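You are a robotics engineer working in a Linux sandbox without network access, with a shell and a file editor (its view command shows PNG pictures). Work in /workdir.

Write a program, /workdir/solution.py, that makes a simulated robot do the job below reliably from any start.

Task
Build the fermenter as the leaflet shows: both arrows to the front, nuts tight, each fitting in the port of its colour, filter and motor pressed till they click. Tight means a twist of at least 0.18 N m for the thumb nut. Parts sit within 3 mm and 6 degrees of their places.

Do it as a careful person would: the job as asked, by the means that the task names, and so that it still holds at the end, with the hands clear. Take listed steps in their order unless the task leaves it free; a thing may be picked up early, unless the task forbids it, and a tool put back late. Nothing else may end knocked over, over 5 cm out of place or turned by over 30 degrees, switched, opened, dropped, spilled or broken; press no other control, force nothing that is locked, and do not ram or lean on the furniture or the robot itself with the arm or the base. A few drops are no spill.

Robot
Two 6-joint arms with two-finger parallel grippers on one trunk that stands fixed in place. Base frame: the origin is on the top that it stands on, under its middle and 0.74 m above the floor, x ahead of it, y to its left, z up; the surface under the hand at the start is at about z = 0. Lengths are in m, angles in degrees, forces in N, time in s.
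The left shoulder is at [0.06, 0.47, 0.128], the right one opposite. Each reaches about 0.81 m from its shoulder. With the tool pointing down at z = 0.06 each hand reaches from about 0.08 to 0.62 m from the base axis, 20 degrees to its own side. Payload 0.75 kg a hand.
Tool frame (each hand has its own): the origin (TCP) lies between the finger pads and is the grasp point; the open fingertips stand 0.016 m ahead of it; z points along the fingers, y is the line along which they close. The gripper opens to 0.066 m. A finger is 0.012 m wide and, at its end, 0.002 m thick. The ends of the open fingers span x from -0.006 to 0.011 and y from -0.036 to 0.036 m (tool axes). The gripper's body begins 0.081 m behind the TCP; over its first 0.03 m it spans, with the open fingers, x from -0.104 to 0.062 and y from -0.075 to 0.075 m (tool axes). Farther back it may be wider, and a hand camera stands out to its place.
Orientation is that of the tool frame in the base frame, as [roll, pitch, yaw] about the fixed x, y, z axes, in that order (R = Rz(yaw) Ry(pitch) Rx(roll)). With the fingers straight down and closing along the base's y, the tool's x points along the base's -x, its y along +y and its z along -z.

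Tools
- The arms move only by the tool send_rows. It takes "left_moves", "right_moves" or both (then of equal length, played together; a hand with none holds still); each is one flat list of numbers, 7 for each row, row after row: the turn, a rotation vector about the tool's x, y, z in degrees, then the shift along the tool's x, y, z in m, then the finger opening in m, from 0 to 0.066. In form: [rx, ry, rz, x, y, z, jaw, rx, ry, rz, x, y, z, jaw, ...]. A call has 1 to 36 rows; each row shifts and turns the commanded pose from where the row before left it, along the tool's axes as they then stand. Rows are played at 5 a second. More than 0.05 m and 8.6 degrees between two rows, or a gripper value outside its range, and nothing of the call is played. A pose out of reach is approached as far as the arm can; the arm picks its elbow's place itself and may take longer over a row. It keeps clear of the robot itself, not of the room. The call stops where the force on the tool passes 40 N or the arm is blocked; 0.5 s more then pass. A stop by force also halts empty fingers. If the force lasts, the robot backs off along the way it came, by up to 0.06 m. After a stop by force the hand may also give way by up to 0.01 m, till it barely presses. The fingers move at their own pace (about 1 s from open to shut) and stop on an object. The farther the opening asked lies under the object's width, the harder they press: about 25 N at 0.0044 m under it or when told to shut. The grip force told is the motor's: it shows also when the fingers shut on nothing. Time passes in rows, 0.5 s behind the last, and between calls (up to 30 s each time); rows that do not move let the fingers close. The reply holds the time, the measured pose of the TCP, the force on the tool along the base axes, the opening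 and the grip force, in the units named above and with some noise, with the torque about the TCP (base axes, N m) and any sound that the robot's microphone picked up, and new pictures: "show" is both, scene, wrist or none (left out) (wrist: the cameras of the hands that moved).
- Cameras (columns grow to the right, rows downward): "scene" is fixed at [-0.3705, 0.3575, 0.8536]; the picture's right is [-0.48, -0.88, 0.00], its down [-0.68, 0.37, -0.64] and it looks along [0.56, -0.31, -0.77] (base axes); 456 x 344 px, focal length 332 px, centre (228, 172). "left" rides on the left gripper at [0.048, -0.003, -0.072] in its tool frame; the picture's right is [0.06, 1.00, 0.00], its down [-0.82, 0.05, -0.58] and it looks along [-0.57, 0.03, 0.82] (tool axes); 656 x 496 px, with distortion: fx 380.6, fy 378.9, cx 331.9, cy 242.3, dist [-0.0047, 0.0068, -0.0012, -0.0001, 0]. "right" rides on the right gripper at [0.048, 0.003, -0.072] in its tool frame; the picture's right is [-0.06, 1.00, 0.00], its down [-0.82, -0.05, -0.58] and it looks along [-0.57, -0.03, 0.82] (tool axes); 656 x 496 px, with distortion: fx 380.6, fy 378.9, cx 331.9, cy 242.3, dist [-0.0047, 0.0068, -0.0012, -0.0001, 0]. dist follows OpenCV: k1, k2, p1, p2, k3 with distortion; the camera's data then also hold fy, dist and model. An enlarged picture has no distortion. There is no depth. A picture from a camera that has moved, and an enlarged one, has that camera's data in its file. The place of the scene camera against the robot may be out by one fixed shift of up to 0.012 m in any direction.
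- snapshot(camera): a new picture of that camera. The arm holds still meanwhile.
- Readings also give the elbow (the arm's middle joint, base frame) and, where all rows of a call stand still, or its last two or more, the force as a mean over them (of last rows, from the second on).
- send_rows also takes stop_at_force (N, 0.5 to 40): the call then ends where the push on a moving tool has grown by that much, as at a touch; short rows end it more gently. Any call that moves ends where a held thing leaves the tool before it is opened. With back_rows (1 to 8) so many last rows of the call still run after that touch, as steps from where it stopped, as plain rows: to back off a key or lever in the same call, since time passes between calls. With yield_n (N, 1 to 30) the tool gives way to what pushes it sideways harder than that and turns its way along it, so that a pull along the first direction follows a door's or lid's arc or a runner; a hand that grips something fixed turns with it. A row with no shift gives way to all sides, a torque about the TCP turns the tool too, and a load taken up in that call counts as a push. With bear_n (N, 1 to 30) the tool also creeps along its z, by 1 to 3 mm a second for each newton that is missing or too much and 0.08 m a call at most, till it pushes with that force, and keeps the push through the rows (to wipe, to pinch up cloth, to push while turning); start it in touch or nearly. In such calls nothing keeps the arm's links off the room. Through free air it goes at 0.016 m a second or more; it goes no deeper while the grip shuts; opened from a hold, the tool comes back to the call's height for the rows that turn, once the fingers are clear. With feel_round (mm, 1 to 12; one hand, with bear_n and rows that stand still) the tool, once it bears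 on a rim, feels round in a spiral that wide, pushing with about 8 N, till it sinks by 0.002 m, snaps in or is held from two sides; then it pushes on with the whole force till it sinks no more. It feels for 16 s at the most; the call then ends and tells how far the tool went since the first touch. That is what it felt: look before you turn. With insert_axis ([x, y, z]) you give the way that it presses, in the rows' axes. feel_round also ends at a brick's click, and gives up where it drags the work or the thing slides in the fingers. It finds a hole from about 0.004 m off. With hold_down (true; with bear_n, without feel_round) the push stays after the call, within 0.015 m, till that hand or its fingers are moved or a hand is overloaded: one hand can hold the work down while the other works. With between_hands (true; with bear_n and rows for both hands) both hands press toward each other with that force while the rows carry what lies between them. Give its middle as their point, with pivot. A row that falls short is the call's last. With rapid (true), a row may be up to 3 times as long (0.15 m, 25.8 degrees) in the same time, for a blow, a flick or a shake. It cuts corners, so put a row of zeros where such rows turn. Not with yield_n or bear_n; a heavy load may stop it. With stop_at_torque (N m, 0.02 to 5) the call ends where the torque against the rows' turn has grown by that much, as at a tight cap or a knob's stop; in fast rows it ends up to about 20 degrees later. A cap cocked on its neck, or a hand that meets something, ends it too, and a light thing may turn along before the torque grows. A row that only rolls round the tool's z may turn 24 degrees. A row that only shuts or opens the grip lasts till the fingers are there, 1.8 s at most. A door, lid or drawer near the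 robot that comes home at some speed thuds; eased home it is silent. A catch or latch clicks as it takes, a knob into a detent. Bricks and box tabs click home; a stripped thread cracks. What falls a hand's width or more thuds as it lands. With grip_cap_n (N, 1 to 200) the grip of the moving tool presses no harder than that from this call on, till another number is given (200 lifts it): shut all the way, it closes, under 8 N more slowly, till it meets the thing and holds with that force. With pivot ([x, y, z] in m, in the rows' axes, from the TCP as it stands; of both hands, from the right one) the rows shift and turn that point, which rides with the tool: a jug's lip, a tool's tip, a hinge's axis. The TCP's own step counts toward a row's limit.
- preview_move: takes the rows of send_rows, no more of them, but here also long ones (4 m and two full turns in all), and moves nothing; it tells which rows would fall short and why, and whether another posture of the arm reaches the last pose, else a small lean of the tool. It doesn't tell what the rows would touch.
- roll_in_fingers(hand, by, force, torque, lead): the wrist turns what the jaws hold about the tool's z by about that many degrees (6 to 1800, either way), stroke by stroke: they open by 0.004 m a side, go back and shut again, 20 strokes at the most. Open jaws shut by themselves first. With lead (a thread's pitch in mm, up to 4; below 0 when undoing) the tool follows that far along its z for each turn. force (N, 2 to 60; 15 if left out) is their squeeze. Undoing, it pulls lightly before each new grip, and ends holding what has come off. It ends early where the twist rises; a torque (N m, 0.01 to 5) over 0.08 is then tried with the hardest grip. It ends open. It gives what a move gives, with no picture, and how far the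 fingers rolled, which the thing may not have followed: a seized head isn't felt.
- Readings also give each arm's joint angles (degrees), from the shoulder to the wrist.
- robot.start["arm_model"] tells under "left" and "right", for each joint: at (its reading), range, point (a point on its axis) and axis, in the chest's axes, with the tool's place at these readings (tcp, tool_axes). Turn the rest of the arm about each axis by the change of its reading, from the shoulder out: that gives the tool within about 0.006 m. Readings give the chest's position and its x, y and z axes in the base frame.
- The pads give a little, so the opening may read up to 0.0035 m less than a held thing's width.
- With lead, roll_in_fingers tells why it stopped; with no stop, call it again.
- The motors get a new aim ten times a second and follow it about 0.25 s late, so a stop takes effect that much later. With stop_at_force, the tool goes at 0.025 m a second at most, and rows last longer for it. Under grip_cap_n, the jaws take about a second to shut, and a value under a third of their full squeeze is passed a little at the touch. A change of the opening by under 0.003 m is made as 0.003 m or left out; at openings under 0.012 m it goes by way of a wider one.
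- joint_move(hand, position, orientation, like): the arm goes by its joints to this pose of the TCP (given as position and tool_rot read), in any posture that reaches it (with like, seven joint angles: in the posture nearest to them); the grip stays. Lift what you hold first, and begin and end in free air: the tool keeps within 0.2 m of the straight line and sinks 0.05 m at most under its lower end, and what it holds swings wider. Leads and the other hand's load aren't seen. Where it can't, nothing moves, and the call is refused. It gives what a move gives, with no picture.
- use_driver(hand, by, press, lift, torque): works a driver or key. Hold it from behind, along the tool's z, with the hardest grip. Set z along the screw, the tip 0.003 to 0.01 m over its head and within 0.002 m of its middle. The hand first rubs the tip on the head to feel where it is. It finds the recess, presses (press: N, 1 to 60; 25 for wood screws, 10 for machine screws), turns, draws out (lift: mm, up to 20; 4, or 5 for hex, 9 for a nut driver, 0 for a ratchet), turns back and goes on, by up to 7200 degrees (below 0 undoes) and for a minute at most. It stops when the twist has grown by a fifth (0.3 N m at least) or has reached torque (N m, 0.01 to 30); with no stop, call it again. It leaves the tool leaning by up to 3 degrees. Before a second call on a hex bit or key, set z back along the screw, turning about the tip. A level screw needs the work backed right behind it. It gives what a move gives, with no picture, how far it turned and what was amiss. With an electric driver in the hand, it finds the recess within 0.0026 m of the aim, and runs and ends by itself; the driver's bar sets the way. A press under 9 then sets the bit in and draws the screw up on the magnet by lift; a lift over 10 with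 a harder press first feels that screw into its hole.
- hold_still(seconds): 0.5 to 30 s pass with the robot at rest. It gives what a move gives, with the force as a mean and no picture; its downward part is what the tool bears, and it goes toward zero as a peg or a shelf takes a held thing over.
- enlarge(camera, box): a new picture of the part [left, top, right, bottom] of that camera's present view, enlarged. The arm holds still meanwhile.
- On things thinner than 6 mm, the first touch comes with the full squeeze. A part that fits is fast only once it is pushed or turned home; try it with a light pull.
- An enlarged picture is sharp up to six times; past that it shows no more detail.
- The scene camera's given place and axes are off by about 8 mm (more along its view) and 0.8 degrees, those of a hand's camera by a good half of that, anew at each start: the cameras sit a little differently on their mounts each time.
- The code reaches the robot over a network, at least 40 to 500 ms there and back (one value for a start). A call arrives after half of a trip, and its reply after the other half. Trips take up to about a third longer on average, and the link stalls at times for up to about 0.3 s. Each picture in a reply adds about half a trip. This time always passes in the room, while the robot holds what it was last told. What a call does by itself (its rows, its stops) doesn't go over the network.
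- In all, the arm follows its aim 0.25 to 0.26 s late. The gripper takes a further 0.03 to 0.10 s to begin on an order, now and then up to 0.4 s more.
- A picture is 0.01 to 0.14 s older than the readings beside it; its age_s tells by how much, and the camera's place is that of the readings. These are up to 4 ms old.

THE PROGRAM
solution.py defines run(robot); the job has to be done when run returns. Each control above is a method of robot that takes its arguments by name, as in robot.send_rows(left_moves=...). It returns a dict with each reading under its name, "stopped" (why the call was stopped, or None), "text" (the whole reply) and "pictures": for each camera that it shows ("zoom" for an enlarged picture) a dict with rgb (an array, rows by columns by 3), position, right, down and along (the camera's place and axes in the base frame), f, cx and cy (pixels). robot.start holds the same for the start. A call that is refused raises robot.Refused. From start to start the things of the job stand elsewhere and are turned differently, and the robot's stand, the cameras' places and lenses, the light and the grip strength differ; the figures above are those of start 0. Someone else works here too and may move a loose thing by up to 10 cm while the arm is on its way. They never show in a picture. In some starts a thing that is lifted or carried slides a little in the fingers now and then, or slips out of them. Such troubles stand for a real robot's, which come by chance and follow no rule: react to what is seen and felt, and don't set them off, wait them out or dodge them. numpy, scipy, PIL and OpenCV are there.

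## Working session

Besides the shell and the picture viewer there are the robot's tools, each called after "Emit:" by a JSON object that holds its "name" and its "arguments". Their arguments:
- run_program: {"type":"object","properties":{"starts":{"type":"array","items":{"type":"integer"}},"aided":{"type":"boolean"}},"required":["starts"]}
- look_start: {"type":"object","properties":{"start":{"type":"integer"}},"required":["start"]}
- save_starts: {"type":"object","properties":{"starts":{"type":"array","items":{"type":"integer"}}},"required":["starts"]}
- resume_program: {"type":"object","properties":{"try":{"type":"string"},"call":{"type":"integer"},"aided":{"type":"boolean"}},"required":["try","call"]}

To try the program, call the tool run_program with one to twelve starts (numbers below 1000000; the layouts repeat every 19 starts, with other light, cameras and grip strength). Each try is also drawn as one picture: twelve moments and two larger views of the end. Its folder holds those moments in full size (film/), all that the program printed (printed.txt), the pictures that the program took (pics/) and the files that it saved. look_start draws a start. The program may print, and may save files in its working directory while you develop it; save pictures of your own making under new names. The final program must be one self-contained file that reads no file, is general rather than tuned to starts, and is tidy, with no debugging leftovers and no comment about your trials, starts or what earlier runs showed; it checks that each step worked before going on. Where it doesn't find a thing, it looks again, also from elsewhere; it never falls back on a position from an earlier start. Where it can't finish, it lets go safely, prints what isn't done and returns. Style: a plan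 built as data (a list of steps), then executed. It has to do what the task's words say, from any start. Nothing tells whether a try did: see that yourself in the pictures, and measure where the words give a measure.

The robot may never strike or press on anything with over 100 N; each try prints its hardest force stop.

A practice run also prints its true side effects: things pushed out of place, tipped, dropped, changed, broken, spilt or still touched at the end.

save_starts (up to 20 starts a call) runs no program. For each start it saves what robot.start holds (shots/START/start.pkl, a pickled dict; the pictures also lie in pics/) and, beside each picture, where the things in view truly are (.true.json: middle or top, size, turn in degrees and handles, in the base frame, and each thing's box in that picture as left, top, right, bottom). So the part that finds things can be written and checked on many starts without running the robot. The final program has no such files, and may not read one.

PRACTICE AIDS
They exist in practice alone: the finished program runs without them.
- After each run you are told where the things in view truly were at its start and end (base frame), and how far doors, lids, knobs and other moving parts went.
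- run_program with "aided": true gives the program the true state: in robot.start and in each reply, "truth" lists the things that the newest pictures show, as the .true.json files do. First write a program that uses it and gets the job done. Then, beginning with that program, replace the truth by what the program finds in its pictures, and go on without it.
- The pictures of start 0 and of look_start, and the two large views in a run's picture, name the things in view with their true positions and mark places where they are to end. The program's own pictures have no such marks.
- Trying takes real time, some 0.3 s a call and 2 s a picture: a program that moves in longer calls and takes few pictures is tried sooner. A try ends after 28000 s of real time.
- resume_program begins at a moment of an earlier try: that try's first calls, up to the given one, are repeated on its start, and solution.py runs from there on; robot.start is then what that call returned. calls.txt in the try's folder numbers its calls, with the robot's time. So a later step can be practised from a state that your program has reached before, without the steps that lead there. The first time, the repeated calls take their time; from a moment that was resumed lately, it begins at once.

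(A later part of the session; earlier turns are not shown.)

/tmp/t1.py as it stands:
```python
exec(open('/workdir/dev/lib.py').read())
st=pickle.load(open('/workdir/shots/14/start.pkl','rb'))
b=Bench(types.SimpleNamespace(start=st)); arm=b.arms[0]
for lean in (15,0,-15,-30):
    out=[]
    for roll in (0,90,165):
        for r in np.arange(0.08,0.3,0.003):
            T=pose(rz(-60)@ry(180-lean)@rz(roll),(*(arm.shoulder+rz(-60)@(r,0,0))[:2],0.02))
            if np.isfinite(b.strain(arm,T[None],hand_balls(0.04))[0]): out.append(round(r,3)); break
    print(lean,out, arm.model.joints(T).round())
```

```bash
cd /workdir && cat src/70_job.py src/80_plan.py
```

```text
# ---------------------------------------------------------------- the skills

FINGERTIP = np.array([0.004, 0, 0.016])
BACKED_OFF = shift(0.015, 0, -0.075)  # from a grip to where the camera sees the part well
SLIDE = spread(np.array([0.5, 3, 0.5]), np.array([0.003, 0.0007, 0.003]))  # of a part between the pads
REGRIP = 8  # what one more move of a part costs, in the measure of an arm's strain
TIGHT = 0.24  # N m as read at the wrist: 0.18, with room for the friction and the noise in that reading
WELL_TIGHT = 0.36  # what is aimed at, if the fingers hold that long


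class Seat(NamedTuple):
    """Where a part belongs on its host, or where it can rest on the bare table."""

    host: str
    T: np.ndarray  # the part's pose in the host's frame
    mouths: tuple = ()  # the heights over that pose at which the part enters something
    proud: float = 0.0  # how far it stands out until it is screwed or pressed home
    keyed: bool = False  # whether its turn about its axis matters
    watched: bool = False  # whether the other hand looks on from the side

    def over(self):
        """The height from which a part is let down into the seat."""
        return max(self.mouths, default=0.01) + 0.02


class Builder(Finder):
    """The steps of the build."""

    def seat_pose(self, seat, height=0.0):
        return shift(z=height) @ (self.things[seat.host].T if seat.host else pose()) @ seat.T

    # Choosing a way

    def grip_costs(self, arm, part, T, rise, play):
        """The strain of each grip on a part at T, with so much play between the open fingers."""
        grips, hand = part.grips().reshape(-1, 4, 4), hand_balls(2 * part.radius + play)
        own = hand[:, :3] @ np.swapaxes(grips[:, :3, :3], 1, 2) + grips[:, None, :3, 3]
        cost = np.where((part.bulk.distance(own) - hand[:, 3]).min(1) > 0.001, 20 * (T @ grips)[:, 2, 1] ** 2, np.inf)
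        for poses in (T @ grips, shift(z=rise) @ T @ grips):
            able = np.isfinite(cost)
            if able.any():
                cost[able] += self.strain(arm, poses[able], hand, [part])
        return cost.reshape(len(TILTS), len(SPINS))

    def rests(self, part):
        """Seats in which a part can be left for a while: its slot in the holder, and free places on the table."""
        seats, attitudes = [], []
        if part.name in SLOTS:
            seats.append(Seat("holder", shift(*SLOTS[part.name], HOLDER_TOP), (max(-part.tip, 0.009),)))
        else:
            attitudes += [pose(rz(yaw)) for yaw in range(0, 360, 45 if part.name == "plate" else 360)]
        if part.name != "plate":
            attitudes += [pose(rz(yaw)) @ part.lying() for yaw in range(0, 360, 45)]
        spots = np.mgrid[0.04:0.33:0.02, -0.5:0.51:0.02, 0:1].reshape(3, -1).T
        room = np.minimum(self.room(spots + 0.01 * Z, part), 0.13)
        for arm in self.arms:
            spot = spots[np.argmax(room - 0.3 * np.abs(norm(spots - arm.shoulder, axis=1) - 0.35))]
            seats += [Seat("", shift(*spot) @ attitude, keyed=part.name == "plate") for attitude in attitudes]
        return seats

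    def best_way(self, part, seat):
        """The arm, grip and stop of a part's first move; it is laid down and taken anew where one grip won't do."""
        for stops in ([seat], [*self.rests(part), seat]):
            take = [self.grip_costs(arm, part, part.T, 0.04 - part.tip * part.T[2, 2], 0.016) for arm in self.arms]
            costs = np.array([take] + [[self.grip_costs(arm, part, self.seat_pose(stop, stop.proud), stop.over(),
                                                        0.008 if stop is seat else 0.016) for arm in self.arms]
                                       for stop in stops])
            costs[-1] = 1.5 * costs[-1] + (TILTS[:, None] / 15) ** 2
            shared = costs if seat.keyed else costs.min(-1, keepdims=True)
            moves = (shared[:, None] + shared).min((2, 3, 4)) + REGRIP
            total = moves[0, 1:] + shortest_path(moves, indices=len(stops))[1:]
            if total.min() < 3 * REGRIP:
                break
        if np.isinf(total.min()):
            raise Trouble(f"no grip suits the {part.name}")
        side, tilt, spin = np.unravel_index(np.argmin(costs[0] + shared[1 + np.argmin(total)]), costs[0].shape)
        self.total = total.min()
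        return self.arms[side], part.grips()[tilt, spin], stops[np.argmin(total)]

    # Taking

    def sight(self, arm, part):
        """Measures a loose part from close by."""
        view = self.look(arm)
        self.check(view, self.things["holder"] if part in self.stock else part, 0.005)
        if part in self.stock:
            fit = self.fit(view, part, [part.T], 0.001)
            if fit.good():
                self.note(view, part, fit)

    def pick(self, arm, part, take):
        self.park(self.partner(arm))
        arm.jaw = OPEN
        self.travel(arm, part.T @ take @ BACKED_OFF)
        self.sight(arm, part)
        short = shift(z=part.hold - part.top - 0.016)
        arm.line(part.T @ take @ short)
        self.sight(arm, part)
        arm.jaw = 2 * part.radius + 0.016
        arm.settle(part.T @ take @ short, PAD, 0.0015)
        arm.line(part.T @ take, 0.006)
        arm.settle(part.T @ take, PAD)
        arm.grip(0, grip_cap_n=200)
        if abs(arm.width + 0.001 - 2 * part.radius) > 0.004:
            raise Trouble(f"the fingers missed the {part.name}")
        rise = 0.04 - part.tip * part.T[2, 2]
        arm.part, arm.held, part.T = part, inv(arm.tool()) @ part.T, None
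        self.restock([other for other in self.stock if other is not part])
        arm.line(shift(z=rise) @ arm.tool(), 0.008)

    # Putting

    def post_watcher(self, arm, seat, poses):
        """Sends the other hand to where it sees the seat, clear of the given poses of this one."""
        other, postures = self.partner(arm), [arm.q, *arm.model.joints(np.array(poses))]
        T = self.watchpoint(other, self.seat_pose(seat, 0.04)[:3, 3], poses[0][:3, 1], postures)
        if T is not None:
            other.jaw = OPEN
            self.travel(other, T)

    def side_view(self, arm, seat, height):
        """The other hand's picture of a seat and of so much above it, placed by the host in it."""
        host, middle = self.things[seat.host], self.seat_pose(seat, (height - seat.T[2, 3]) / 2)[:3, 3]
        view = self.look(self.partner(arm), middle, 0.085)
        fit = self.fit(view, host, [host.T], 0.0015, 0.3, 0.0015, 0.1)
        if fit.good(0.4, 60):
            view.place = host.T @ inv(fit.T)
        return view

    def fit_in_hand(self, view, arm):
        """Finds how the part sits between the pads, where it may have slid, swung or turned."""
        pads, held = inv(view.place) @ arm.tool() @ shift(*PAD), shift(*-PAD) @ arm.held
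        reach = min(0.008 * view.K[0, 0] / norm(pads[:3, 3]), 40)
        doubt = carry(pads, SLIDE) + carry(pads @ held, spread(3 * Z, 0))
        yaws = range(-18, 19, 6) if arm.part.name == "plate" else [0]
        self.screen(view, arm.part)
        fit = match(view, arm.part.shape, [pads @ held], doubt, reach)
        if not fit.good(0.75):
            swung = [pads @ pose(ry(angle)) @ held @ pose(rz(yaw)) for angle in range(-15, 16, 3) for yaw in yaws]
            other = match(view, arm.part.shape, swung, doubt, reach)
            fit = other if other.merit > 1.3 * fit.merit else fit
        if fit.good() or fit.good(0.75, 10):
            arm.held = shift(*PAD) @ inv(pads) @ fit.T
        return fit

    def measure(self, arm, seat):
        """Finds the host under the hand, and the part in it."""
        view, held = self.look(arm), arm.held
        if seat.host:
            self.check(view, self.things[seat.host], 0.001)
        if seat.watched:
            self.fit_in_hand(self.side_view(arm, seat, seat.over() + 0.02), arm)
        if arm.held is held:
            self.fit_in_hand(view, arm)

    def lower(self, arm, goal, mouths=(), proud=0.0):
        """Lowers the part through each mouth till it rests; tells whether it got there."""
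        T, tip = goal @ inv(arm.held), apply(arm.held, arm.part.tip * Z)

        def height():
            return apply(arm.tool(), tip)[2] - apply(T, tip)[2]

        def sinks_under(limit, forces):
            for force in forces:
                if height() > limit:
                    arm.press(force, apply(arm.tool(), tip))
            return height() <= limit

        for mouth in mouths:
            arm.line(shift(z=mouth + 0.007) @ T, 0.006)
            arm.settle(shift(z=mouth + 0.006) @ T, tip)
            arm.line(shift(z=mouth - 0.01) @ T, 0.005, free=False)
            if not sinks_under(max(mouth - 0.005, (mouth + proud) / 2), (7, 10)):
                return False
        if height() > proud + 0.003:
            arm.line(shift(z=proud + 0.002) @ T, 0.008, free=False)
        arm.press(5, apply(arm.tool(), tip))
        return sinks_under(proud + 0.0025, (8, 10, 12, 14))

    def insert(self, arm, seat):
        poses = [self.seat_pose(seat, height) @ inv(arm.held) for height in (seat.over(), 0)]
        self.park(self.partner(arm))
        self.travel(arm, poses[0])
        if seat.watched:
            self.post_watcher(arm, seat, poses)
        for offset in ((0, 0), (0, 0), (0, 0.0013), (0, -0.0013), (0.0013, 0), (-0.0013, 0)):
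            self.measure(arm, seat)
            aside = shift(*(arm.tool()[:2, :2] @ offset))
            if self.lower(arm, aside @ self.seat_pose(seat), seat.mouths, seat.proud) or not seat.host:
                return
            arm.line(self.seat_pose(seat, seat.over()) @ inv(arm.held), 0.008)
        raise Trouble(f"the {arm.part.name} does not go into its seat")

    def release(self, arm):
        part = arm.part
        arm.press(0, arm.tool()[:3, 3])
        arm.part, part.T = None, part.levelled(arm.tool() @ arm.held)
        arm.grip(2 * part.radius + 0.009)
        arm.line(shift(z=part.top - part.hold + 0.035) @ arm.tool(), 0.008)
        arm.grip(OPEN)

    def put(self, arm, seats):
        """Leaves the part in that one of some seats, and turned that way, which suits the arm best."""
        choices, hand = [], hand_balls(2 * arm.part.radius + 0.008)
        for seat in seats:
            helds = np.array([arm.held @ pose(rz(spin)) for spin in ([0] if seat.keyed else SPINS)])
            cost = sum(self.strain(arm, self.seat_pose(seat, height) @ inv(helds), hand, [arm.part], least=-0.002)
                       for height in (seat.proud, seat.over()))
            cost += 20 * (self.seat_pose(seat) @ inv(helds))[:, 2, 1] ** 2
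            choices.append((cost.min(), seat, helds[np.argmin(cost)]))
        cost, seat, arm.held = min(choices, key=lambda choice: choice[0])
        if np.isinf(cost):
            raise Trouble(f"the {arm.side} arm cannot put the {arm.part.name} down")
        arm.heard = ""
        self.insert(arm, seat)
        self.release(arm)

    def confirm(self, arm, part, seat, height):
        """Sees that a part stands in its seat, and no more than so high over it."""
        view = self.side_view(arm, seat, part.top) if seat.watched else self.look(arm)
        part.T = self.seat_pose(seat, height)
        fit = self.fit(view, part, [part.T], 0.001, 1, 0.003, 1)
        if fit.refuted():
            part.lost = True
            raise Trouble(f"the {part.name} is not in its seat")
        if fit.good(0.7) and (view.place @ fit.T - part.T)[2, 3] > 0.003:
            part.T = part.levelled(view.place @ fit.T)
            raise Trouble(f"the {part.name} stands too high")

    def place(self, part, seat):
        """Brings a loose part into its seat."""
        for _ in range(5):
            arm, take, stop = self.best_way(part, seat)
            self.pick(arm, part, take)
            self.put(arm, [stop])
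            if stop is seat:
                part.clicked = "snap" in arm.heard
                self.confirm(arm, part, seat, seat.proud)
                return self.built.append(part)
        raise Trouble(f"the {part.name} gets no nearer to its seat")

    # Making fast

    def upright_poses(self, arm, point, on_tool):
        """Poses with the fingers straight down and on_tool at a point, for each roll of the wrist."""
        T = pose(rz(heading(point - arm.shoulder)) @ ry(180), point)
        return np.array([T @ pose(rz(roll)) @ shift(*-on_tool) for roll in range(-150, 151, 10)])

    def best_stroke(self, nut, point):
        """The arm, first pose and angle of the longest clear turn of the wrist about a nut."""
        strokes = []
        for arm in self.arms:
            poses = self.upright_poses(arm, point, PAD)
            cost = np.r_[self.strain(arm, poses, hand_balls(0.038), [nut], least=0.003), np.inf]
            for first in np.flatnonzero(np.isfinite(cost)):
                count = np.argmin(np.isfinite(cost[first:]))
                strokes.append((count - 4 * cost[first:first + count].mean(), arm, poses[first], 10 * (count - 1)))
        if not strokes:
            raise Trouble(f"no hand gets at the {nut.name}")
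        return max(strokes, key=lambda stroke: stroke[0])[1:]

    def wring(self, arm):
        """Turns on in small steps till the nut is well tight or the fingers slip; gives the greatest twist."""
        start, twists, greatest = arm.tool()[:3, 3], [0, 0], 0
        while len(twists) < 20 and np.mean(twists[-2:]) < WELL_TIGHT:
            arm.roll(3)
            twists.append(-arm.torque @ forward(arm.shoulder, arm.q)[:3, 2])
            greatest = max(greatest, np.mean(twists[-2:]))
            if norm(arm.tool()[:3, 3] - start) > 0.0025 or greatest > max(TIGHT, twists[-1] + 0.09):
                break
        return greatest

    def tighten(self, nut, seat):
        """Runs a nut down with a light grip, then tightens it with a hard one."""
        arm, T, angle = self.best_stroke(nut, self.seat_pose(seat, nut.hold - 0.001)[:3, 3])
        self.park(self.partner(arm))
        arm.jaw = OPEN
        self.travel(arm, shift(z=0.035) @ T @ pose(rz(angle / 2)))
        self.check(self.look(arm), self.things[seat.host], 0.001)
        T = shift(*(self.seat_pose(seat)[:3, 3] - apply(T, PAD))[:2]) @ T
        arm.roll(-angle / 2)
        arm.jaw, snug, tight, twists = 0.038, False, False, [0]
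        for _ in range(10 + int(2500 / angle)):
            grip = T @ shift(-0.0015, 0, 0.001) if snug else T
            arm.line(grip, 0.006)
            arm.settle(grip, PAD, 0.001)
            arm.grip(0, grip_cap_n=200 if snug else 12)
            if arm.width < 1.7 * nut.radius:
                break
            if snug:
                twists.append(self.wring(arm))
                snug = twists[-1] > 0.1 or max(twists) > 0.18
                tight = twists[-1] > WELL_TIGHT or sum(twist > TIGHT for twist in twists) > 2
            else:
                snug = arm.roll(angle, stop_at_torque=0.09)["stopped"]
            arm.press(0, T[:3, 3], 1)
            arm.grip(0.038, grip_cap_n=200)
            if tight:
                break
            arm.roll(arm.model.joints(T)[5] - arm.q[5])
        arm.line(shift(z=0.04) @ arm.tool(), 0.008)
        arm.grip(OPEN)
        if not tight:
            raise Trouble(f"the {nut.name} does not get tight")
        self.confirm(arm, nut, seat, 0)

    def click(self, part, seat):
        """Presses on a part's top with the fingertips, harder and harder, till it clicks."""
        if part.clicked:
            return
        face, width = (FILTER_TOP, 0.014) if part.name == "filter" else (MOTOR_TOP, 0.021)
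        point, choices = self.seat_pose(seat, seat.proud + face)[:3, 3], []
        for arm in self.arms:
            poses = self.upright_poses(arm, point, FINGERTIP)
            cost = sum(self.strain(arm, shift(z=z) @ poses, hand_balls(width), [part]) for z in (-0.003, 0.03))
            choices.append((cost.min(), arm, poses[np.argmin(cost)]))
        _, arm, T = min(choices, key=lambda choice: choice[0])
        self.park(self.partner(arm))
        arm.jaw, arm.heard = width, ""
        self.travel(arm, shift(z=0.03) @ T)
        self.post_watcher(arm, seat, [T])
        arm.settle(shift(z=0.016) @ T, FINGERTIP)
        arm.line(T, 0.005, free=False)
        for force in range(6, 39, 4):
            if arm.press(force, point)["stopped"] or "snap" in arm.heard:
                break
        arm.press(0, point)
        arm.line(shift(z=0.045) @ arm.tool(), 0.008)
        part.clicked = "snap" in arm.heard
        if not part.clicked:
            raise Trouble(f"the {part.name} did not click")
        self.confirm(arm, part, seat, 0)

    def free_hands(self):
        """Lays down what the hands hold, and lifts them clear."""
        for arm in self.arms:
            if arm.part:
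                self.put(arm, self.rests(arm.part))
            elif arm.tool()[2, 3] < 0.25:
                arm.grip(arm.width + 0.012, grip_cap_n=200)
                arm.line(shift(z=0.05) @ arm.tool())

    def recover(self):
        self.free_hands()
        for thing in self.things.values():
            if thing.lost and thing.T is not None:
                self.find(thing)

    def stand_back(self):
        self.free_hands()
        for arm in self.arms:
            self.park(arm)

# ------------------------------------------------------------------ the plan

SEATS = {
    "shaft": Seat("stand", shift(z=VESSEL_FLOOR), (RIM - VESSEL_FLOOR,)),
    "plate": Seat("stand", shift(z=RIM), (VESSEL_FLOOR + SHAFT_TOP - RIM, STUD_TOP - RIM), keyed=True),
    **{nut: Seat("plate", shift(x, 0, PLATE_TOP), (STUD_TOP - RIM - PLATE_TOP,), proud=0.006)
       for nut, x in zip(NUTS, (-STUD_OUT, STUD_OUT))},
    **{name: Seat("plate", shift(*PORTS[COLOURS[name]], PLATE_TOP), (length,), watched=True)
       for name, (length, _) in RODS.items()},
    "filter": Seat("plate", shift(*PORTS["green"], PLATE_TOP + CAP_TOP), (0.010,), proud=0.002, watched=True),
    "motor": Seat("plate", shift(z=BOSS_TOP - 0.010), (0.048, 0.010), proud=0.002, watched=True),
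}

PLAN = [
    ("survey", None),
    ("place", "shaft"),
    ("place", "plate"),
    ("place", "first nut"),
    ("tighten", "first nut"),
    ("place", "second nut"),
    ("tighten", "second nut"),
    ("place", "red"),
    ("place", "blue"),
    ("place", "yellow"),
    ("place", "green"),
    ("place", "condenser"),
    ("place", "filter"),
    ("click", "filter"),
    ("place", "motor"),
    ("click", "motor"),
    ("stand_back", None),
]


def perform(builder, skill, name):
    """Tries one step of the plan until it has worked, a few times at most."""
    for attempt in range(5):
        try:
            if attempt:
                builder.recover()
            getattr(builder, skill)(*((builder.things[name], SEATS[name]) if name else ()))
            return True
        except (Trouble, builder.robot.Refused) as trouble:
            print(f"{skill} {name or ''}: {trouble}")
    return False


def run(robot):
    builder = Builder(robot)
    for index, step in enumerate(PLAN):
        if not perform(builder, *step):
            perform(builder, "stand_back", None)
            print("Not done:", ", ".join(f"{skill} {name}" for skill, name in PLAN[index:] if name))
            return
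    print("The fermenter is built.")
```

```bash
cd /workdir && cat src/63_seed.py src/65_find.py; cat dev/dbg.py
```

```text
# ------------------------------------------------------------ finding things

CELL = 0.002
TABLE = np.stack(np.meshgrid(np.arange(-0.14, 0.6, CELL), np.arange(-0.7, 0.7, CELL), 0), -1)[:, :, 0]


def plan_view(view, z):
    """A picture's colours on a grid over the table at height z, and which cells it shows."""
    points = apply(inv(view.place), TABLE + z * Z)
    pixels = view.project(points)
    shown = view.shows(pixels) & (points[..., 2] > 0.02) & (points[..., 2] < 0.75)
    return cv2.remap(view.lab, pixels.astype(np.float32), None, cv2.INTER_LINEAR), shown


def peaks(score, z, least, count):
    cells = np.argwhere((score >= cv2.dilate(score, np.ones((13, 13)))) & (score > least))
    return [TABLE[i, j] + z * Z for i, j in sorted(cells, key=lambda cell: -score[tuple(cell)])[:count]]


def rings(view, z, radii):
    """The likeliest middles of level circles of these radii at height z."""
    lab, shown = plan_view(view, z)
    light = cv2.GaussianBlur(lab[..., 0], (0, 0), 0.7)
    slope = (cv2.Sobel(light, -1, 1, 0) + 1j * cv2.Sobel(light, -1, 0, 1)) / 8
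    edges = slope ** 2 / (np.abs(slope) ** 2 + 1.5 ** 2) * cv2.erode(shown.astype(np.uint8), np.ones((5, 5)))
    line = CELL * np.arange(-35, 36)
    out = line + 1j * line[:, None]
    band = sum(np.exp(-0.5 * ((np.abs(out) - radius) / 0.0025) ** 2) for radius in radii)
    ring = band * np.exp(2j * np.angle(out)) / band.sum()
    return peaks(cv2.filter2D(edges.real, -1, ring.real) + cv2.filter2D(edges.imag, -1, ring.imag), z, 0.15, 3)


def corners(view, z):
    """Poses at the ends of long level edges: x runs along the edge, y points to its brighter side."""
    lines = cv2.createLineSegmentDetector().detect((2.55 * view.lab[..., 0]).astype(np.uint8))[0]
    for ends in np.reshape([] if lines is None else lines, (-1, 2, 2)):
        a, b = view.ground(ends, z)
        if norm(ends[0] - ends[1]) > 50 and view.shows(ends.mean(0)) and 0.06 < norm(b - a) < 0.5:
            yield pose(rz(heading(b - a)), a), pose(rz(heading(b - a)), b)


def spun(rest, tag, point, yaws):
    """A resting pose at each yaw, with its point tag always over the given point."""
    return np.array([pose(rz(yaw), point * (1, 1, 0)) @ shift(*-apply(rest, tag)[:2]) @ rest for yaw in yaws])


def by_colour(view, rest, tags, yaws=range(0, 360, 6)):
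    """Groups of poses that bring most of a resting thing's tags (colour: point) onto patches of their colours."""
    z = np.mean(apply(rest, list(tags.values()))[:, 2])
    lab, shown = plan_view(view, z)
    tint, patches = lab - np.median(view.lab[~view.blind][::50], axis=0), []
    for colour in tags:
        key = np.float32(KEYS[colour])
        along = tint @ key
        purity = np.maximum(along - norm((tint - along[..., None] * key)[..., 1:], axis=-1), 0) * shown
        patches.append(cv2.GaussianBlur(purity, (0, 0), 4) - cv2.blur(purity, (41, 41)))
    for tag, patch in zip(tags.values(), patches):
        for point in filter(view.sees, peaks(patch, z, 2, 8)):
            poses = spun(rest, tag, point, yaws)
            cells = [((poses @ (*other, 1))[:, 1::-1] - TABLE[0, 0, 1::-1]).T / CELL for other in tags.values()]
            agreeing = sum(map_coordinates(other, at, order=0) > 2 for other, at in zip(patches, cells))
            if agreeing.max() > len(tags) / 2:
                yield poses[agreeing == agreeing.max()]


def guesses(view, thing, stock):
    """Groups of poses that a thing may have, going by one feature of a picture each."""
    name = thing.name
    if name == "leaflet":
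        poses = [end @ shift(x, 0.1, -0.007) for ends in corners(view, 0.007) for end, x in zip(ends, (0.21, -0.21))]
        return [poses] if poses else []
    if name == "stand":
        return [spun(pose(), RIM * Z, point, range(0, 180, 6)) for point in rings(view, RIM, (0.06, 0.049))]
    if name == "shaft":
        return [[shift(*point[:2])] for point in rings(view, 0.004, (0.047, 0.040))]
    if name == "holder":
        return by_colour(view, pose(), {COLOURS[part.name]: (*SLOTS[part.name], HOLDER_TOP + 0.02) for part in stock})
    if name == "plate":
        return by_colour(view, pose(), {colour: (*at, PLATE_TOP) for colour, at in PORTS.items() if colour != "dark"})
    if name in NUTS:
        return by_colour(view, pose(), {"brass": 0.012 * Z}, [0])
    return by_colour(view, thing.lying(), {COLOURS[name]: 0.85 * thing.hold * Z})


class Finder(Bench):
    """Finds the things on the table, and calibrates the arms on them."""

    SWEEPS = [(0.19, (15, 45, 75, 100)), (0.31, (85, 60, 35, 10)), (0.15, (-25, 20, 65, 110))]  # reach and turns

    def sweep(self, arm, reach, turns):
        self.park(self.partner(arm))
        for inward in turns:
            self.travel(arm, self.lookout(arm, inward, reach))
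            yield self.look(arm)

    def spot(self, view, thing):
        """Searches a whole picture for a thing."""
        self.screen(self.placed(view), thing)
        fits = [self.fit(view, thing, poses, 0.006, 6, reach=6) for poses in guesses(view, thing, self.stock)]
        fits = [fit for fit in fits if self.room(apply(view.place @ fit.T, 0.005 * Z), thing) > 0.002]
        best = max(fits, key=lambda fit: fit.merit, default=Fit(pose()))
        if thing.name == "stand" and best.good():
            both_ways = [self.fit(view, thing, [view.place @ best.T @ pose(rz(yaw))], 0.001, reach=1) for yaw in (0, 180)]
            best = max(both_ways, key=lambda fit: fit.merit)
        return best

    def locate(self, views, thing, landmark=False):
        """Notes a thing from the view that shows it best; tells whether any does."""
        view, fit = max(((view, self.spot(view, thing)) for view in views), key=lambda pair: pair[1].merit)
        found = fit.good(0.6, 110 if landmark or thing.name == "leaflet" else 45)
        if found:
            self.note(view, thing, fit, landmark)
        return found

    def sight_landmark(self, arm, thing):
        """Looks at a thing from two sides, which tells the arm's errors."""
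        self.park(self.partner(arm))
        used, sightings = [], 0
        while sightings < 2 and len(used) < 4:
            used.append(self.viewpoint(arm, apply(thing.T, 0.7 * thing.top * Z), 0.2 + 0.5 * thing.top, used))
            self.travel(arm, used[-1])
            sightings += self.locate([self.look(arm)], thing, landmark=True)
        if not sightings:
            thing.lost = True
            raise Trouble(f"the {thing.name} is not where it seemed to be")

    def survey(self):
        """Finds every thing, and what is wrong with the arms' readings."""
        landmarks = [self.things[name] for name in ("plate", "holder", "stand")]
        others = [thing for thing in self.things.values() if thing not in landmarks + self.stock]
        for reach, turns in self.SWEEPS:
            views = []
            for arm in self.arms:
                views += self.sweep(arm, reach, turns)
                self.learn_fingers(views[-2])
                for thing in landmarks:
                    self.locate(views[-len(turns):], thing, landmark=True)
            for thing in others:
                if thing.T is None:
                    self.locate(views, thing)
            missing = [thing.name for thing in landmarks + others if thing.T is None]
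            if not missing:
                break
        if set(missing) - {"leaflet"}:
            raise Trouble("not found: " + ", ".join(missing))
        (left, right), (plate, holder, stand) = self.arms, landmarks
        for arm, thing in ((right, stand), (right, holder), (left, plate), (left, stand)):
            self.sight_landmark(arm, thing)

    def search_views(self, thing):
        """Pictures of where a thing last was, then of the whole table."""
        near = thing.T[:3, 3] * (1, 1, 0)
        arms = sorted(self.arms, key=lambda arm: norm(arm.shoulder - near))
        turn = -np.sign(arms[0].shoulder[1]) * heading(near - arms[0].shoulder)
        yield from self.sweep(arms[0], np.clip(norm((near - arms[0].shoulder)[:2]) - 0.06, 0.15, 0.36), [turn])
        for reach, turns in self.SWEEPS:
            for arm in arms:
                yield from self.sweep(arm, reach, turns)

    def find(self, thing):
        if not any(self.locate([view], thing) for view in self.search_views(thing)):
            raise Trouble(f"the {thing.name} is nowhere to be seen")


# ================================================================== DEV ONLY
import pickle, time, traceback, os
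np.set_printoptions(linewidth=200, suppress=True)
class Spy:
    def __init__(s, robot):
        s._r = robot; s.start = robot.start; s.Refused = robot.Refused; s.n = 0; s.last_truth=[]; s.t=0; s.force={}
        s.f = open('calls.log', 'a'); s.eat(robot.start)
    def eat(s, r):
        if r.get('truth') is not None: s.last_truth = r['truth']
        s.t=r.get('time_s',s.t)
        for side in ('left','right'): s.force[side]=r.get(side+'_contact_force',s.force.get(side))
    def __getattr__(s, name):
        if name.startswith('__'): raise AttributeError(name)
        def f(**k):
            r = getattr(s._r, name)(**k); s.n += 1; s.eat(r)
            kk = {a: (len(b) // 7 if a.endswith('_moves') else b) for a, b in k.items()}
            side = k.get('hand') or k.get('camera') or ('left' if 'left_moves' in k else 'right')
            extra = [l for l in r['text'].split('\n') if not l.startswith(('left', 'right', 'chest', 'time_s','taken','stops so far')) and l.strip()]
            print(s.n, name, kk, {a[len(side)+1:]: r[a] for a in r if a.startswith(side) and 'elbow' not in a and 'joint' not in a}, r['stopped'], extra, file=s.f, flush=True)
            if extra and name=='send_rows': log('  !!',side,str(extra)[:200])
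            for cam, p in (r.get('pictures') or {}).items():
                s.pic = dict(p, truth=r.get('truth'), cam=k.get('camera'), n=s.n)
            return r
        return f
def log(*a):
    print(SPY.n, *a, file=open('log.txt', 'a'))
def fmt(T): return f"p{(T[:3,3]*1000).round(1)} ax{np.degrees(T[:2,2]).round(1)} yaw{heading(T[:3,0]):.1f}"
def dtw(A,B): return (twist(inv(A)@B)*[57.3,57.3,57.3,1e3,1e3,1e3]).round(1)
def patch(cls,name):
    def deco(f):
        old=getattr(cls,name); setattr(cls,name,lambda self,*a,**k: f(lambda *a2,**k2: old(self,*a2,**k2),self,*a,**k))
    return deco
@patch(Bench,'look')
def _(old, self, arm, *a, **k):
    v = old(arm, *a, **k); v.n = SPY.n; v.im = v.rgb[:, :, ::-1].copy(); v.truth=SPY.pic['truth']
    os.makedirs('v', exist_ok=True)
    e = cv2.morphologyEx(v.blind.astype(np.uint8), cv2.MORPH_GRADIENT, np.ones((2, 2))) > 0; v.im[e] = (255, 128, 0)
    cv2.putText(v.im, f"{v.n} {arm.side}", (5, 490), 0, 0.7, (0, 255, 255), 2)
    cv2.imwrite(f'v/{v.n:04d}.jpg', v.im)
    p = dict(SPY.pic); p['rgb'] = cv2.imencode('.png', p['rgb'])[1]
    pickle.dump(dict(pic=p, side=arm.side, q=v.q, state=state_of(self)), open(f'v/{v.n:04d}.pkl', 'wb'))
    return v
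def paint(v, shape, fit):
    if not hasattr(v, 'im'): return
    p, px, n, k = v.samples(shape, fit.T)
    if len(p) == 0: return
    off, st = nearest_edges(v, px, n, k, 1)
    for q, o, s in zip(px, off, st): cv2.circle(v.im, tuple(np.rint(q * 16).astype(int)), 14, (0, 255, 0) if abs(o) < .9 and s > .2 else (0, 0, 255), -1, cv2.LINE_AA, 4)
    cv2.imwrite(f'v/{v.n:04d}.jpg', v.im, [cv2.IMWRITE_JPEG_QUALITY, 90])
NAMES = {'stand': 'fermenter stand', 'holder': 'probe holder', 'leaflet': 'leaflet', 'shaft': 'stirrer shaft', 'plate': 'head plate', 'motor': 'stirrer motor',
         'first nut': 'thumb nut', 'second nut': 'thumb nut', 'yellow': 'temperature probe', 'blue': 'oxygen probe', 'red': 'acidity probe', 'green': 'air pipe', 'condenser': 'condenser', 'filter': 'air filter'}
def terr(thing,T,truth=None):
    c=apply(T,(thing.tip+thing.top)/2*Z) if thing.name not in('holder','stand') else None
    ts=[t for t in (truth or SPY.last_truth or []) if t['name']==NAMES[thing.name]]
    if not ts: return ''
    if c is None: c=np.r_[T[:2,3],ts[0]['centre'][2]+T[2,3]]
    t=min(ts,key=lambda t:norm(c-t['centre']))
    return f"ERR{((c-t['centre'])*1000).round(1)} true{t['centre']} y{t['yaw']:.0f} t{t['tilt']}"
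@patch(Bench,'fit')
def _(old, self, view, thing, T, *a, **k):
    f = old(view, thing, T, *a, **k)
    if not getattr(self,'quiet',0):
        paint(view, thing.shape, f)
        log('  fit', view.arm.side[0], thing.name, f'{f.hits}/{f.count}', fmt(view.place @ f.T), 'd', ((view.place @ f.T - T[0])[:3, 3] * 1000).round(1), terr(thing,view.place@f.T,view.truth))
    return f
@patch(Finder,'spot')
def _(old,self,view,thing):
    self.quiet=1; f=old(view,thing); self.quiet=0
    if f.good(0.55,40): paint(view,thing.shape,f)
    self.spots=getattr(self,'spots','')+f' {view.n}:{f.hits}/{f.count}'*(f.hits>0); return f
@patch(Finder,'locate')
def _(old,self,views,thing,*a,**k):
    self.spots=''; r=old(views,thing,*a,**k)
    log('  locate',thing.name,self.spots,*((fmt(thing.T),'mark',thing.mark,terr(thing,thing.T,[t for v in views for t in v.truth or []])) if r else ('NO',))); return r
@patch(Builder,'fit_in_hand')
def _(old,self,view,arm):
    G=arm.held; f=old(view,arm); paint(view,arm.part.shape,f); N=inv(arm.tool())@view.place@f.T
    log('  hand',view.arm.side[0],arm.part.name,f'{f.hits}/{f.count}',dtw(shift(*PAD),N@inv(G)@shift(*PAD)),'ax',np.degrees((view.place@f.T)[:2,2]).round(1),terr(arm.part,view.place@f.T),'before',terr(arm.part,arm.tool()@G)[:22])
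    return f
@patch(Builder,'best_way')
def _(old,self,part,*a):
    t=time.time(); w=old(part,*a)
    log(' way',part.name,fmt(self.seat_pose(w[2])),f'{self.total:.0f}'+(w[2].host[:1] or 'T'),w[0].side,'tilt',round(np.degrees(np.arctan2(w[1][2,0],-w[1][2,2]))),f'{time.time()-t:.1f}s'); return w
GOAL=None
@patch(Builder,'lower')
def _(old,self,arm,goal,*a,**k):
    global GOAL
    GOAL=goal
    try: r=old(arm,goal,*a,**k)
    finally: GOAL=None
    log(' lowered',r); return r
@patch(Arm,'send')
def _(old,self,rows,**k):
    r=old(rows,**k)
    pickle.dump((SPY.n,self.side,self.aim,self.q,self.part and self.part.name,len(rows),GOAL is not None,SPY.force[self.side]),open('joints.pkl','ab'))
    if GOAL is not None and self.part:
        D=inv(GOAL)@self.tool()@self.held; tip=self.part.tip*Z
        log('   ',traceback.extract_stack()[-4].name[:3],f'tip{((apply(D,tip)-tip)*1000).round(1)} ax{np.degrees(D[:2,2]).round(1)} yaw{heading(D[:3,0]):.1f} F{SPY.force[self.side]} w{self.width}')
    return r
@patch(Arm,'grip')
def _(old,self,jaw,**k):
    r=old(jaw,**k)
    if jaw==0 and k.get('grip_cap_n')!=10: log('  closed',self.width,r[self.side+'_grasp_force'])
    return r
@patch(Arm,'roll')
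def _(old,self,a,**k):
    r=old(a,**k)
    if a>0: log('  roll',round(a,1),f'q5 {self.q[5]:.1f} tq {-self.torque@forward(self.shoulder,self.q)[:3,2]:.2f}',np.round(SPY.force[self.side]).astype(int),self.width,f'lag {(self.aim-self.q)[5]:.1f}',nutinfo(self))
    return r
def nutinfo(arm):
    ts=[t for t in SPY.last_truth or [] if t['name']=='thumb nut']; ps=[t for t in SPY.last_truth or [] if t['name']=='head plate']
    if not ts or not ps: return ''
    p=apply(arm.tool(),PAD); t=min(ts,key=lambda t:norm(p-t['centre']))
    return f"nut {t['yaw']} {((p-t['centre'])*1000).round(0)} plate {ps[0]['centre']} {ps[0]['yaw']}"
@patch(Arm,'press')
def _(old,self,F,*a,**k):
    r=old(F,*a,**k)
    if GOAL is None and F: log('  press',F,fmt(self.tool()@shift(*FINGERTIP)),SPY.force[self.side])
    return r
def state_of(b):
    c=b.calibration; ms=c.models; simple=(int,float,bool,str,np.ndarray,type(None),tuple)
    return pickle.dumps(dict(things={n:{k:v for k,v in t.__dict__.items() if isinstance(v,simple) and k not in('hold','radius','tip','top')} for n,t in b.things.items()},
        stock=[t.name for t in b.stock], arms=[dict({k:v for k,v in a.__dict__.items() if isinstance(v,simple)},part=a.part and a.part.name,model=a.model.__dict__) for a in b.arms],
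        marks=c.marks,cov=c.covariance,sightings=[(ms.index(s[0]),*s[1:]) for s in c.sightings],fingers=[(ms.index(s[0]),*s[1:]) for s in c.finger_fits]))
def restore(b,blob):
    d=pickle.loads(blob); c=b.calibration
    for n,t in d['things'].items(): b.things[n].__dict__.update(t)
    b.stock=[b.things[n] for n in d['stock']]; b.things['holder'].shape=holder_shape(d['stock'])
    for a,s in zip(b.arms,d['arms']):
        a.model.__dict__.update(s.pop('model')); a.__dict__.update(s); a.part=a.part and b.things[a.part]
    c.marks,c.covariance=d['marks'],d['cov']; c.sightings=[(c.models[s[0]],*s[1:]) for s in d['sightings']]; c.finger_fits=[(c.models[s[0]],*s[1:]) for s in d['fingers']]
_perform=perform; _run=run; _print=print; RESUME=None; STOP=None
def print(*a,**k):
    if 'file' not in k: log('PRINT',*a)
    _print(*a,**k)
def perform(b,skill,name):
    global RESUME
    if RESUME:
        if (skill,name)!=RESUME[1]: return True
        n,blob=pickle.load(open(f'/workdir/runs/{RESUME[0]}/state/{skill}_{name}.pkl','rb')); restore(b,blob); SPY.n=n; RESUME=None
    if (skill,name)==STOP: raise StopIteration
    os.makedirs('state',exist_ok=True); pickle.dump((SPY.n,state_of(b)),open(f'state/{skill}_{name}.pkl','wb'))
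    log('STEP',skill,name,f't={SPY.t:.0f} real={time.time()-T0:.0f}')
    return _perform(b,skill,name)
def run(robot):
    global SPY,T0
    SPY=Spy(robot); T0=time.time()
    if RESUME: SPY.start=pickle.load(open(f'/workdir/runs/{RESUME[0]}/start.pkl','rb'))
    pickle.dump(dict(SPY.start),open('start.pkl','wb'))
    try: _run(SPY)
    except StopIteration: pass
    except Exception: log(traceback.format_exc()[-1500:]); print('EXC')
    log('END',f't={SPY.t:.0f} real={time.time()-T0:.0f}')
```

```bash
cd /workdir && cat dev/brief.py dev/t1.py dev/v.py dev/lib.py dev/ed.py; grep -n "STEP" runs/027_start31/log.txt
```

```text
import sys,re,glob
def brief(path):
    out=[];cur=''
    for l in open(path):
        w=l.split()
        if len(w)<2 or not w[0].isdigit(): cur+='\n'+l.rstrip(); continue
        l=re.sub(r"'stops so far[^']*',? ?",'',l); w=l.split()
        if l.strip().endswith('[]'): continue
        k=w[1]; e=re.search(r'ERR\[(.*?)\]',l); e='('+','.join(f'{float(x):.0f}'.replace('-0','0') for x in e[1].split())+')' if e else ''
        h=re.search(r'(\d+)/(\d+)',l)
        if k in('STEP','END'): out.append(cur); cur=w[0]+' '+' '.join(x for x in w[2:] if '=' not in x)+':'
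        elif k=='fit': cur+=f' {w[2]}.{w[3][:3]} {h[0]}{e}'
        elif k=='hand':
            d=[float(x) for x in re.search(r'\[(.*?)\]',l)[1].split()]
            cur+=f' {w[2]}.HAND {h[0]}{e}'+(str([round(x) for x in d]).replace(' ','') if max(map(abs,d))>1.9 else '')
        elif k=='way': cur+=' '+'/'.join([w[-5],w[-4][0],w[-2]])
        elif k=='locate' and 'survey' not in cur: cur+=' loc'+(e or ('+' if 'NO' not in l else '-'))
        elif k=='locate' and 'NO' not in l: cur+=f' {w[2][:3]}{e}'
        elif k=='fol': cur+='.'
        elif k in('pre','press'): cur+='p'
        elif k=='roll': cur+='R' if float(w[2])>10 else ' '+w[6][1:]
        elif k=='lowered': cur+='IN' if w[2]=='True' else f'JAM@{w[0]}'
        elif k=='!!': cur+=' !'+('tq' if 'torque grew' in l else w[0]+' '.join(w[3:])[:70])
        elif k=='PRINT': cur+=f' <<{w[0]} '+l.split('PRINT')[1].split(':')[-1].strip()[:70]+'>>'
    return out[1:]+[cur]
for p in sys.argv[1].split(','):
    for d in sorted(glob.glob(f'/workdir/runs/{p}'+('' if 'start' in p else '*'))):
        print('==',d.split('/')[-1],open(d+'/log.txt').read().strip().split('\n')[-1][-40:])
        for l in brief(d+'/log.txt'):
            if len(sys.argv)<3 or re.search(sys.argv[2],l): print(l[:int(sys.argv[3]) if len(sys.argv)>3 else 420])
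exec(open('/workdir/dev/lib.py').read())
import re
run=sys.argv[1]; lo,hi=map(int,sys.argv[2].split('-')); step=int(sys.argv[3]) if len(sys.argv)>3 else 1
b=bench(run); f=open(rdir(run)+'/joints.pkl','rb'); J={}
while True:
    try: r=pickle.load(f); J[r[0]]=r
    except EOFError: break
n,blob=pickle.load(open(rdir(run)+'/state/tighten_first nut.pkl','rb')); restore(b,blob)
for l in open(rdir(run)+'/calls.log'):
    n=int(l.split()[0])
    if lo<=n<=hi and n in J and (n-lo)%step==0:
        _,side,aim,q,*_=J[n]; arm=b.arms[side=='right']
        d=eval(re.search(r"\{'position.*?\}",l)[0]); T=arm.model.tool(q)
        p=apply(T,PAD); p=min((p-b.seat_pose(SEATS[k],0.013)[:3,3] for k in NUTS),key=norm)
        print(n,f'q5 {q[5]:.0f}',(aim-q).round(1),'p',(p*1000).round(1),'ax',np.degrees(T[:2,2]).round(1),'F',np.round(d['contact_force']).astype(int),f"tq{-np.dot(d['torque'],forward(arm.shoulder,q)[:3,2]):.2f}",'w',round(d['width']*1000,1),round(d['grasp_force']))
import sys,glob,cv2
sys.path.insert(0,'/workdir/dev')
from mm import mont
d=sorted(glob.glob(f'/workdir/runs/{sys.argv[1]}*'))[0]
fs=sorted(glob.glob(d+'/v/*.jpg'))
sel=sys.argv[2] if len(sys.argv)>2 else '0-9999'
out=[]
for part in sel.split(','):
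    lo,hi=(part.split('-')+[part])[:2]
    out+=[f for f in fs if int(lo)<=int(f[-8:-4])<=int(hi)]
ims=[cv2.imread(f) for f in out]
if len(sys.argv)>5:
    l,t,r,b=eval(sys.argv[5]); ims=[i[t:b,l:r].copy() for i in ims]
    for i,f in zip(ims,out): cv2.putText(i,f[-8:-4],(3,14),0,0.45,(0,255,255),1)
mont(ims,'/workdir/out/m.png',int(sys.argv[3]) if len(sys.argv)>3 else 3,int(sys.argv[4]) if len(sys.argv)>4 else 500)
print(len(ims))
import sys,pickle,glob,os,time
sys.path.insert(0,'/workdir/dev')
for f in sorted(glob.glob('/workdir/src/*.py')): exec(compile(open(f).read(),f,'exec'))
from mm import mont
np.set_printoptions(linewidth=200,suppress=True)
def load(d,k): return pickle.load(open(f'/workdir/runs/{d}/s{k:03d}.pkl','rb'))
def darkfingers(v):
    dark=(v.lab[...,0]<30).astype(np.uint8); n,l=cv2.connectedComponents(dark)
    m=np.isin(l,[x for x in (l[270,10],l[280,645],l[470,60],l[470,610]) if x>0]).astype(np.uint8)
    v.blind=cv2.dilate(m,np.ones((9,9)))>0
def draw(v,shape,T,im=None,sc=1):
    im=cv2.resize(v.rgb[:,:,::-1],None,fx=sc,fy=sc,interpolation=cv2.INTER_CUBIC) if im is None else im
    p,px,n,k=v.samples(shape,T)
    if len(p)==0: return im
    off,st=nearest_edges(v,px,n,k,1)
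    for q,o,s in zip(px,off,st): cv2.circle(im,tuple(np.rint(((q+.5)*sc-.5)*16).astype(int)),16,(0,255,0) if abs(o)<.9 and s>.2 else (0,0,255),-1,cv2.LINE_AA,4)
    return im
def crop(v,shape,T,size=480,text=None):
    p,px,n,k=v.samples(shape,T)
    if len(p)<2: px=np.array([[0,0],v.size])
    lo=px.min(0)-20; hi=px.max(0)+20; c=(lo+hi)/2; h=(hi-lo).max()/2; sc=size/2/h
    im=draw(v,shape,T,sc=sc); im=cv2.getRectSubPix(im,(size,size),tuple((c*sc).tolist()))
    if text: cv2.putText(im,text,(4,16),0,0.55,(255,0,255),2)
    return im
def truth(p,name):
    for t in p['truth']:
        if t['name']==name: return t
import types
def vload(run,n):
    d=pickle.load(open(sorted(glob.glob(f'/workdir/runs/{run}*'))[0]+f'/v/{n:04d}.pkl','rb')); p=d['pic']; p['rgb']=cv2.imdecode(p['rgb'],1)
    v=View(p); v.place=d['place']; v.q=d['q']; m=object.__new__(ArmModel); m.__dict__.update(d['model']); v.model=m
    v.blind=finger_mask(v,m.mount(),d['width']); v.d=d; v.truth=p['truth']; v.n=n; return v
_d=open('/workdir/dev/dbg.py').read()
for _a,_b in (('def fmt','def patch'),('NAMES =','@patch(Bench,\'fit\')'),('def state_of','_perform=')): exec(_d[_d.index(_a):_d.index(_b)])
SPY=types.SimpleNamespace(last_truth=None)
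def rdir(run): return sorted(glob.glob(f'/workdir/runs/{run}' + ('' if 'start' in run else '*')))[0]
def bench(run): return Builder(types.SimpleNamespace(start=pickle.load(open(rdir(run)+'/start.pkl','rb'))))
def vids(run): return [int(f[-8:-4]) for f in sorted(glob.glob(rdir(run)+'/v/*.pkl'))]
def vload(run,n,b=None,state=True):
    b=b or bench(run); d=pickle.load(open(rdir(run)+f'/v/{n:04d}.pkl','rb')); p=d['pic']; p['rgb']=cv2.imdecode(p['rgb'],1)
    s=pickle.loads(d['state'])
    if state: restore(b,d['state'])
    else:
        for a,x in zip(b.arms,s['arms']): a.q,a.width=x['q'],x['width']
    arm=b.arms[d['side']=='right']; b.robot.snapshot=lambda camera:{'pictures':{camera:p}}
    v=b.look(arm); v.truth=p['truth']; v.n=n; v.b=b; return v
import json
def truth_bench(k):
    b=Builder(types.SimpleNamespace(start=pickle.load(open(f'/workdir/shots/{k}/start.pkl','rb'))))
    ts={}
    for f in glob.glob(f'/workdir/shots/{k}/pics/*.true.json'):
        for t in json.load(open(f))['things']:
            if t not in ts.setdefault(t['name'],[]) and not any(o['centre']==t['centre'] for o in ts[t['name']]): ts[t['name']].append(t)
    for n,th in b.things.items():
        if th in b.stock or NAMES[n] not in ts: continue
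        t=ts[NAMES[n]][-(n=='second nut')]
        th.T=pose(rz(t['yaw']),(*t['centre'][:2],0))
        if n=='motor': th.T=pose(rz(t['yaw'])@ry(90),t['centre'])@shift(z=-0.0415)
    if b.things['stand'].T is None: b.things['stand'].T=pose(rz(-90),(0.168,-0.05,0))
    for p in b.stock: p.T=b.things['holder'].T@shift(*SLOTS[p.name],HOLDER_TOP)
    b.ts=ts
    for t in b.things.values(): t.lost=t.T is None
    return b
def show(c):
    for t,row in zip(TILTS,c):
        if np.isfinite(row).any(): print(f'{t:4d}',''.join('.' if not np.isfinite(x) else str(min(9,int(x))) for x in row))
import glob
def _f(f): return glob.glob(f'/workdir/src/{f}*')[0] if '/' not in f else '/workdir/'+f
def sub(f,a,b,n=1):
    f=_f(f); s=open(f).read()
    if a not in s: print('!!!! NOT FOUND',f,a[:70]); return
    open(f,'w').write(s.replace(a,b) if n==0 else s.replace(a,b,n))
def between(f,a,b,new):
    f=_f(f); s=open(f).read()
    try: i=s.index(a); j=s.index(b,i) if b else len(s)
    except ValueError: print('!!!! NOT FOUND',f,a[:70]); open('/tmp/lost.txt','a').write(new); return
    open(f,'w').write(s[:i]+new+s[j:])
1:0 STEP survey None t=0 real=1
21:35 STEP place shaft t=95 real=182
38:57 STEP place plate t=134 real=220
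60:89 STEP place first nut t=183 real=270
73:110 STEP tighten first nut t=217 real=303
106:188 STEP place second nut t=356 real=472
123:214 STEP tighten second nut t=404 real=518
362:448 STEP stand_back None t=810 real=980
```

```bash
cd /workdir && awk '$1>=205 && $1<=262' runs/027_start31/log.txt | cut -c1-200
```

```text
205     fol tip[-0.6 -0.1 19.2] ax[0.6 0. ] yaw-0.2 F[-0.8, 4.9, -5.9] w0.0259
206     fol tip[ 0.5  0.2 21.9] ax[0.3 0. ] yaw-0.1 F[-1.5, 10.8, -6.9] w0.0259
207     fol tip[-0.1 -0.2 17.2] ax[0.6 0. ] yaw-0.3 F[3.2, -25.9, 4.9] w0.0259
208     fol tip[0.3 0.  6.6] ax[-0.3  0.1] yaw-0.0 F[2.2, -23.7, 3.7] w0.0259
209     pre tip[ 0.  -0.2  5.8] ax[-0.3  0.1] yaw-0.1 F[0.0, 7.3, -6.5] w0.0259
209  lowered True
214   fit l second nut 62/70 p[ 164.7 -131.   149.4] ax[0. 0.] yaw-90.5 d [-0.1  0.2 -2.2] ERR[-3.3 -3.  -3. ] true[0.168, -0.128, 0.161] y162 t0
214 STEP tighten second nut t=404 real=518
218   fit r plate 277/310 p[166.2 -53.2 138.3] ax[-0.1  0.2] yaw-90.4 d [0.6 0.1 0.7] ERR[-2.8 -3.1  0.3] true[0.169, -0.05, 0.155] y-90 t0
223   closed 0.0349 9.8
224   !! right ['stopped in row 3 (right hand): the torque grew by the amount asked; the commanded pose is now the measured one']
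224   roll 300 q5 -100.7 tq 0.08 [ 0 -2  6] 0.0258 lag 0.0 nut 162.0 [-8. -3. -1.] plate [0.169, -0.05, 0.155] -90.0
238   closed 0.0286 33.0
239   roll 3 q5 -151.0 tq 0.24 [-2  8 37] 0.0286 lag 1.1 nut 156.0 [-1. -5. -2.] plate [0.169, -0.05, 0.155] -90.0
240   roll 3 q5 -147.5 tq 0.19 [-1 10 34] 0.0284 lag 0.5 nut 152.0 [-1. -5. -2.] plate [0.169, -0.05, 0.155] -90.0
241   roll 3 q5 -144.4 tq 0.20 [-2  6 34] 0.0283 lag 0.5 nut 149.0 [-1. -5. -2.] plate [0.169, -0.05, 0.155] -90.0
242   roll 3 q5 -141.6 tq 0.20 [-2  7 32] 0.0287 lag 0.7 nut 146.0 [-1. -5. -2.] plate [0.169, -0.05, 0.155] -90.0
243   roll 3 q5 -138.4 tq 0.09 [-2  5 29] 0.0286 lag 0.4 nut 143.0 [-1. -5. -2.] plate [0.169, -0.05, 0.155] -90.0
244   roll 3 q5 -135.0 tq 0.08 [-2  5 29] 0.0281 lag 0.0 nut 140.0 [-2. -5. -1.] plate [0.169, -0.05, 0.155] -90.0
245   roll 3 q5 -131.5 tq 0.06 [-3  4 30] 0.0279 lag -0.4 nut 136.0 [-2. -4. -1.] plate [0.169, -0.05, 0.155] -90.0
246   roll 3 q5 -128.3 tq 0.08 [-4  4 32] 0.0274 lag -0.6 nut 133.0 [-2. -4. -2.] plate [0.169, -0.05, 0.155] -90.0
247   roll 3 q5 -125.2 tq -0.01 [-2  8 37] 0.0272 lag -0.7 nut 130.0 [-2. -4. -2.] plate [0.169, -0.05, 0.155] -90.0
248   roll 3 q5 -122.5 tq 0.05 [-2  9 31] 0.0267 lag -0.4 nut 127.0 [-2. -4. -2.] plate [0.169, -0.05, 0.155] -90.0
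249   roll 3 q5 -118.7 tq -0.12 [-2  9 34] 0.0265 lag -1.3 nut 123.0 [-3. -4. -1.] plate [0.169, -0.05, 0.155] -90.0
250   roll 3 q5 -115.8 tq -0.04 [-3  8 30] 0.026 lag -1.1 nut 120.0 [-3. -4. -2.] plate [0.169, -0.05, 0.155] -90.0
251   roll 3 q5 -114.0 tq 0.16 [-3  8 32] 0.0258 lag 0.1 nut 119.0 [-3. -4. -2.] plate [0.169, -0.05, 0.155] -90.0
253   !! right ['stops so far: 1, the hardest at 46 N', 'stopped in row 1 (right hand): the force on the tool passed its limit at 46 N (the readings are from after the stop); the commanded pose is now
254   !! right ['stops so far: 1, the hardest at 46 N']
255   !! right ['stops so far: 1, the hardest at 46 N']
256   !! right ['stops so far: 1, the hardest at 46 N']
257   !! right ['stops so far: 2, the hardest at 46 N', 'stopped in row 2 (right hand): the force on the tool passed its limit at 40 N (the readings are from after the stop); the commanded pose is now
258   !! right ['stops so far: 3, the hardest at 46 N', 'stopped in row 2 (right hand): the force on the tool passed its limit at 40 N (the readings are from after the stop); the commanded pose is now
259   !! right ['stops so far: 4, the hardest at 46 N', 'stopped in row 2 (right hand): the force on the tool passed its limit at 40 N (the readings are from after the stop); the commanded pose is now
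260   !! right ['stops so far: 5, the hardest at 46 N', 'stopped in row 2 (right hand): the force on the tool passed its limit at 40 N (the readings are from after the stop); the commanded pose is now
261   !! right ['stops so far: 6, the hardest at 46 N', 'stopped in row 2 (right hand): the force on the tool passed its limit at 40 N (the readings are from after the stop); the commanded pose is now
262   !! right ['stops so far: 7, the hardest at 46 N', 'stopped in row 2 (right hand): the force on the tool passed its limit at 41 N (the readings are from after the stop); the commanded pose is now
```

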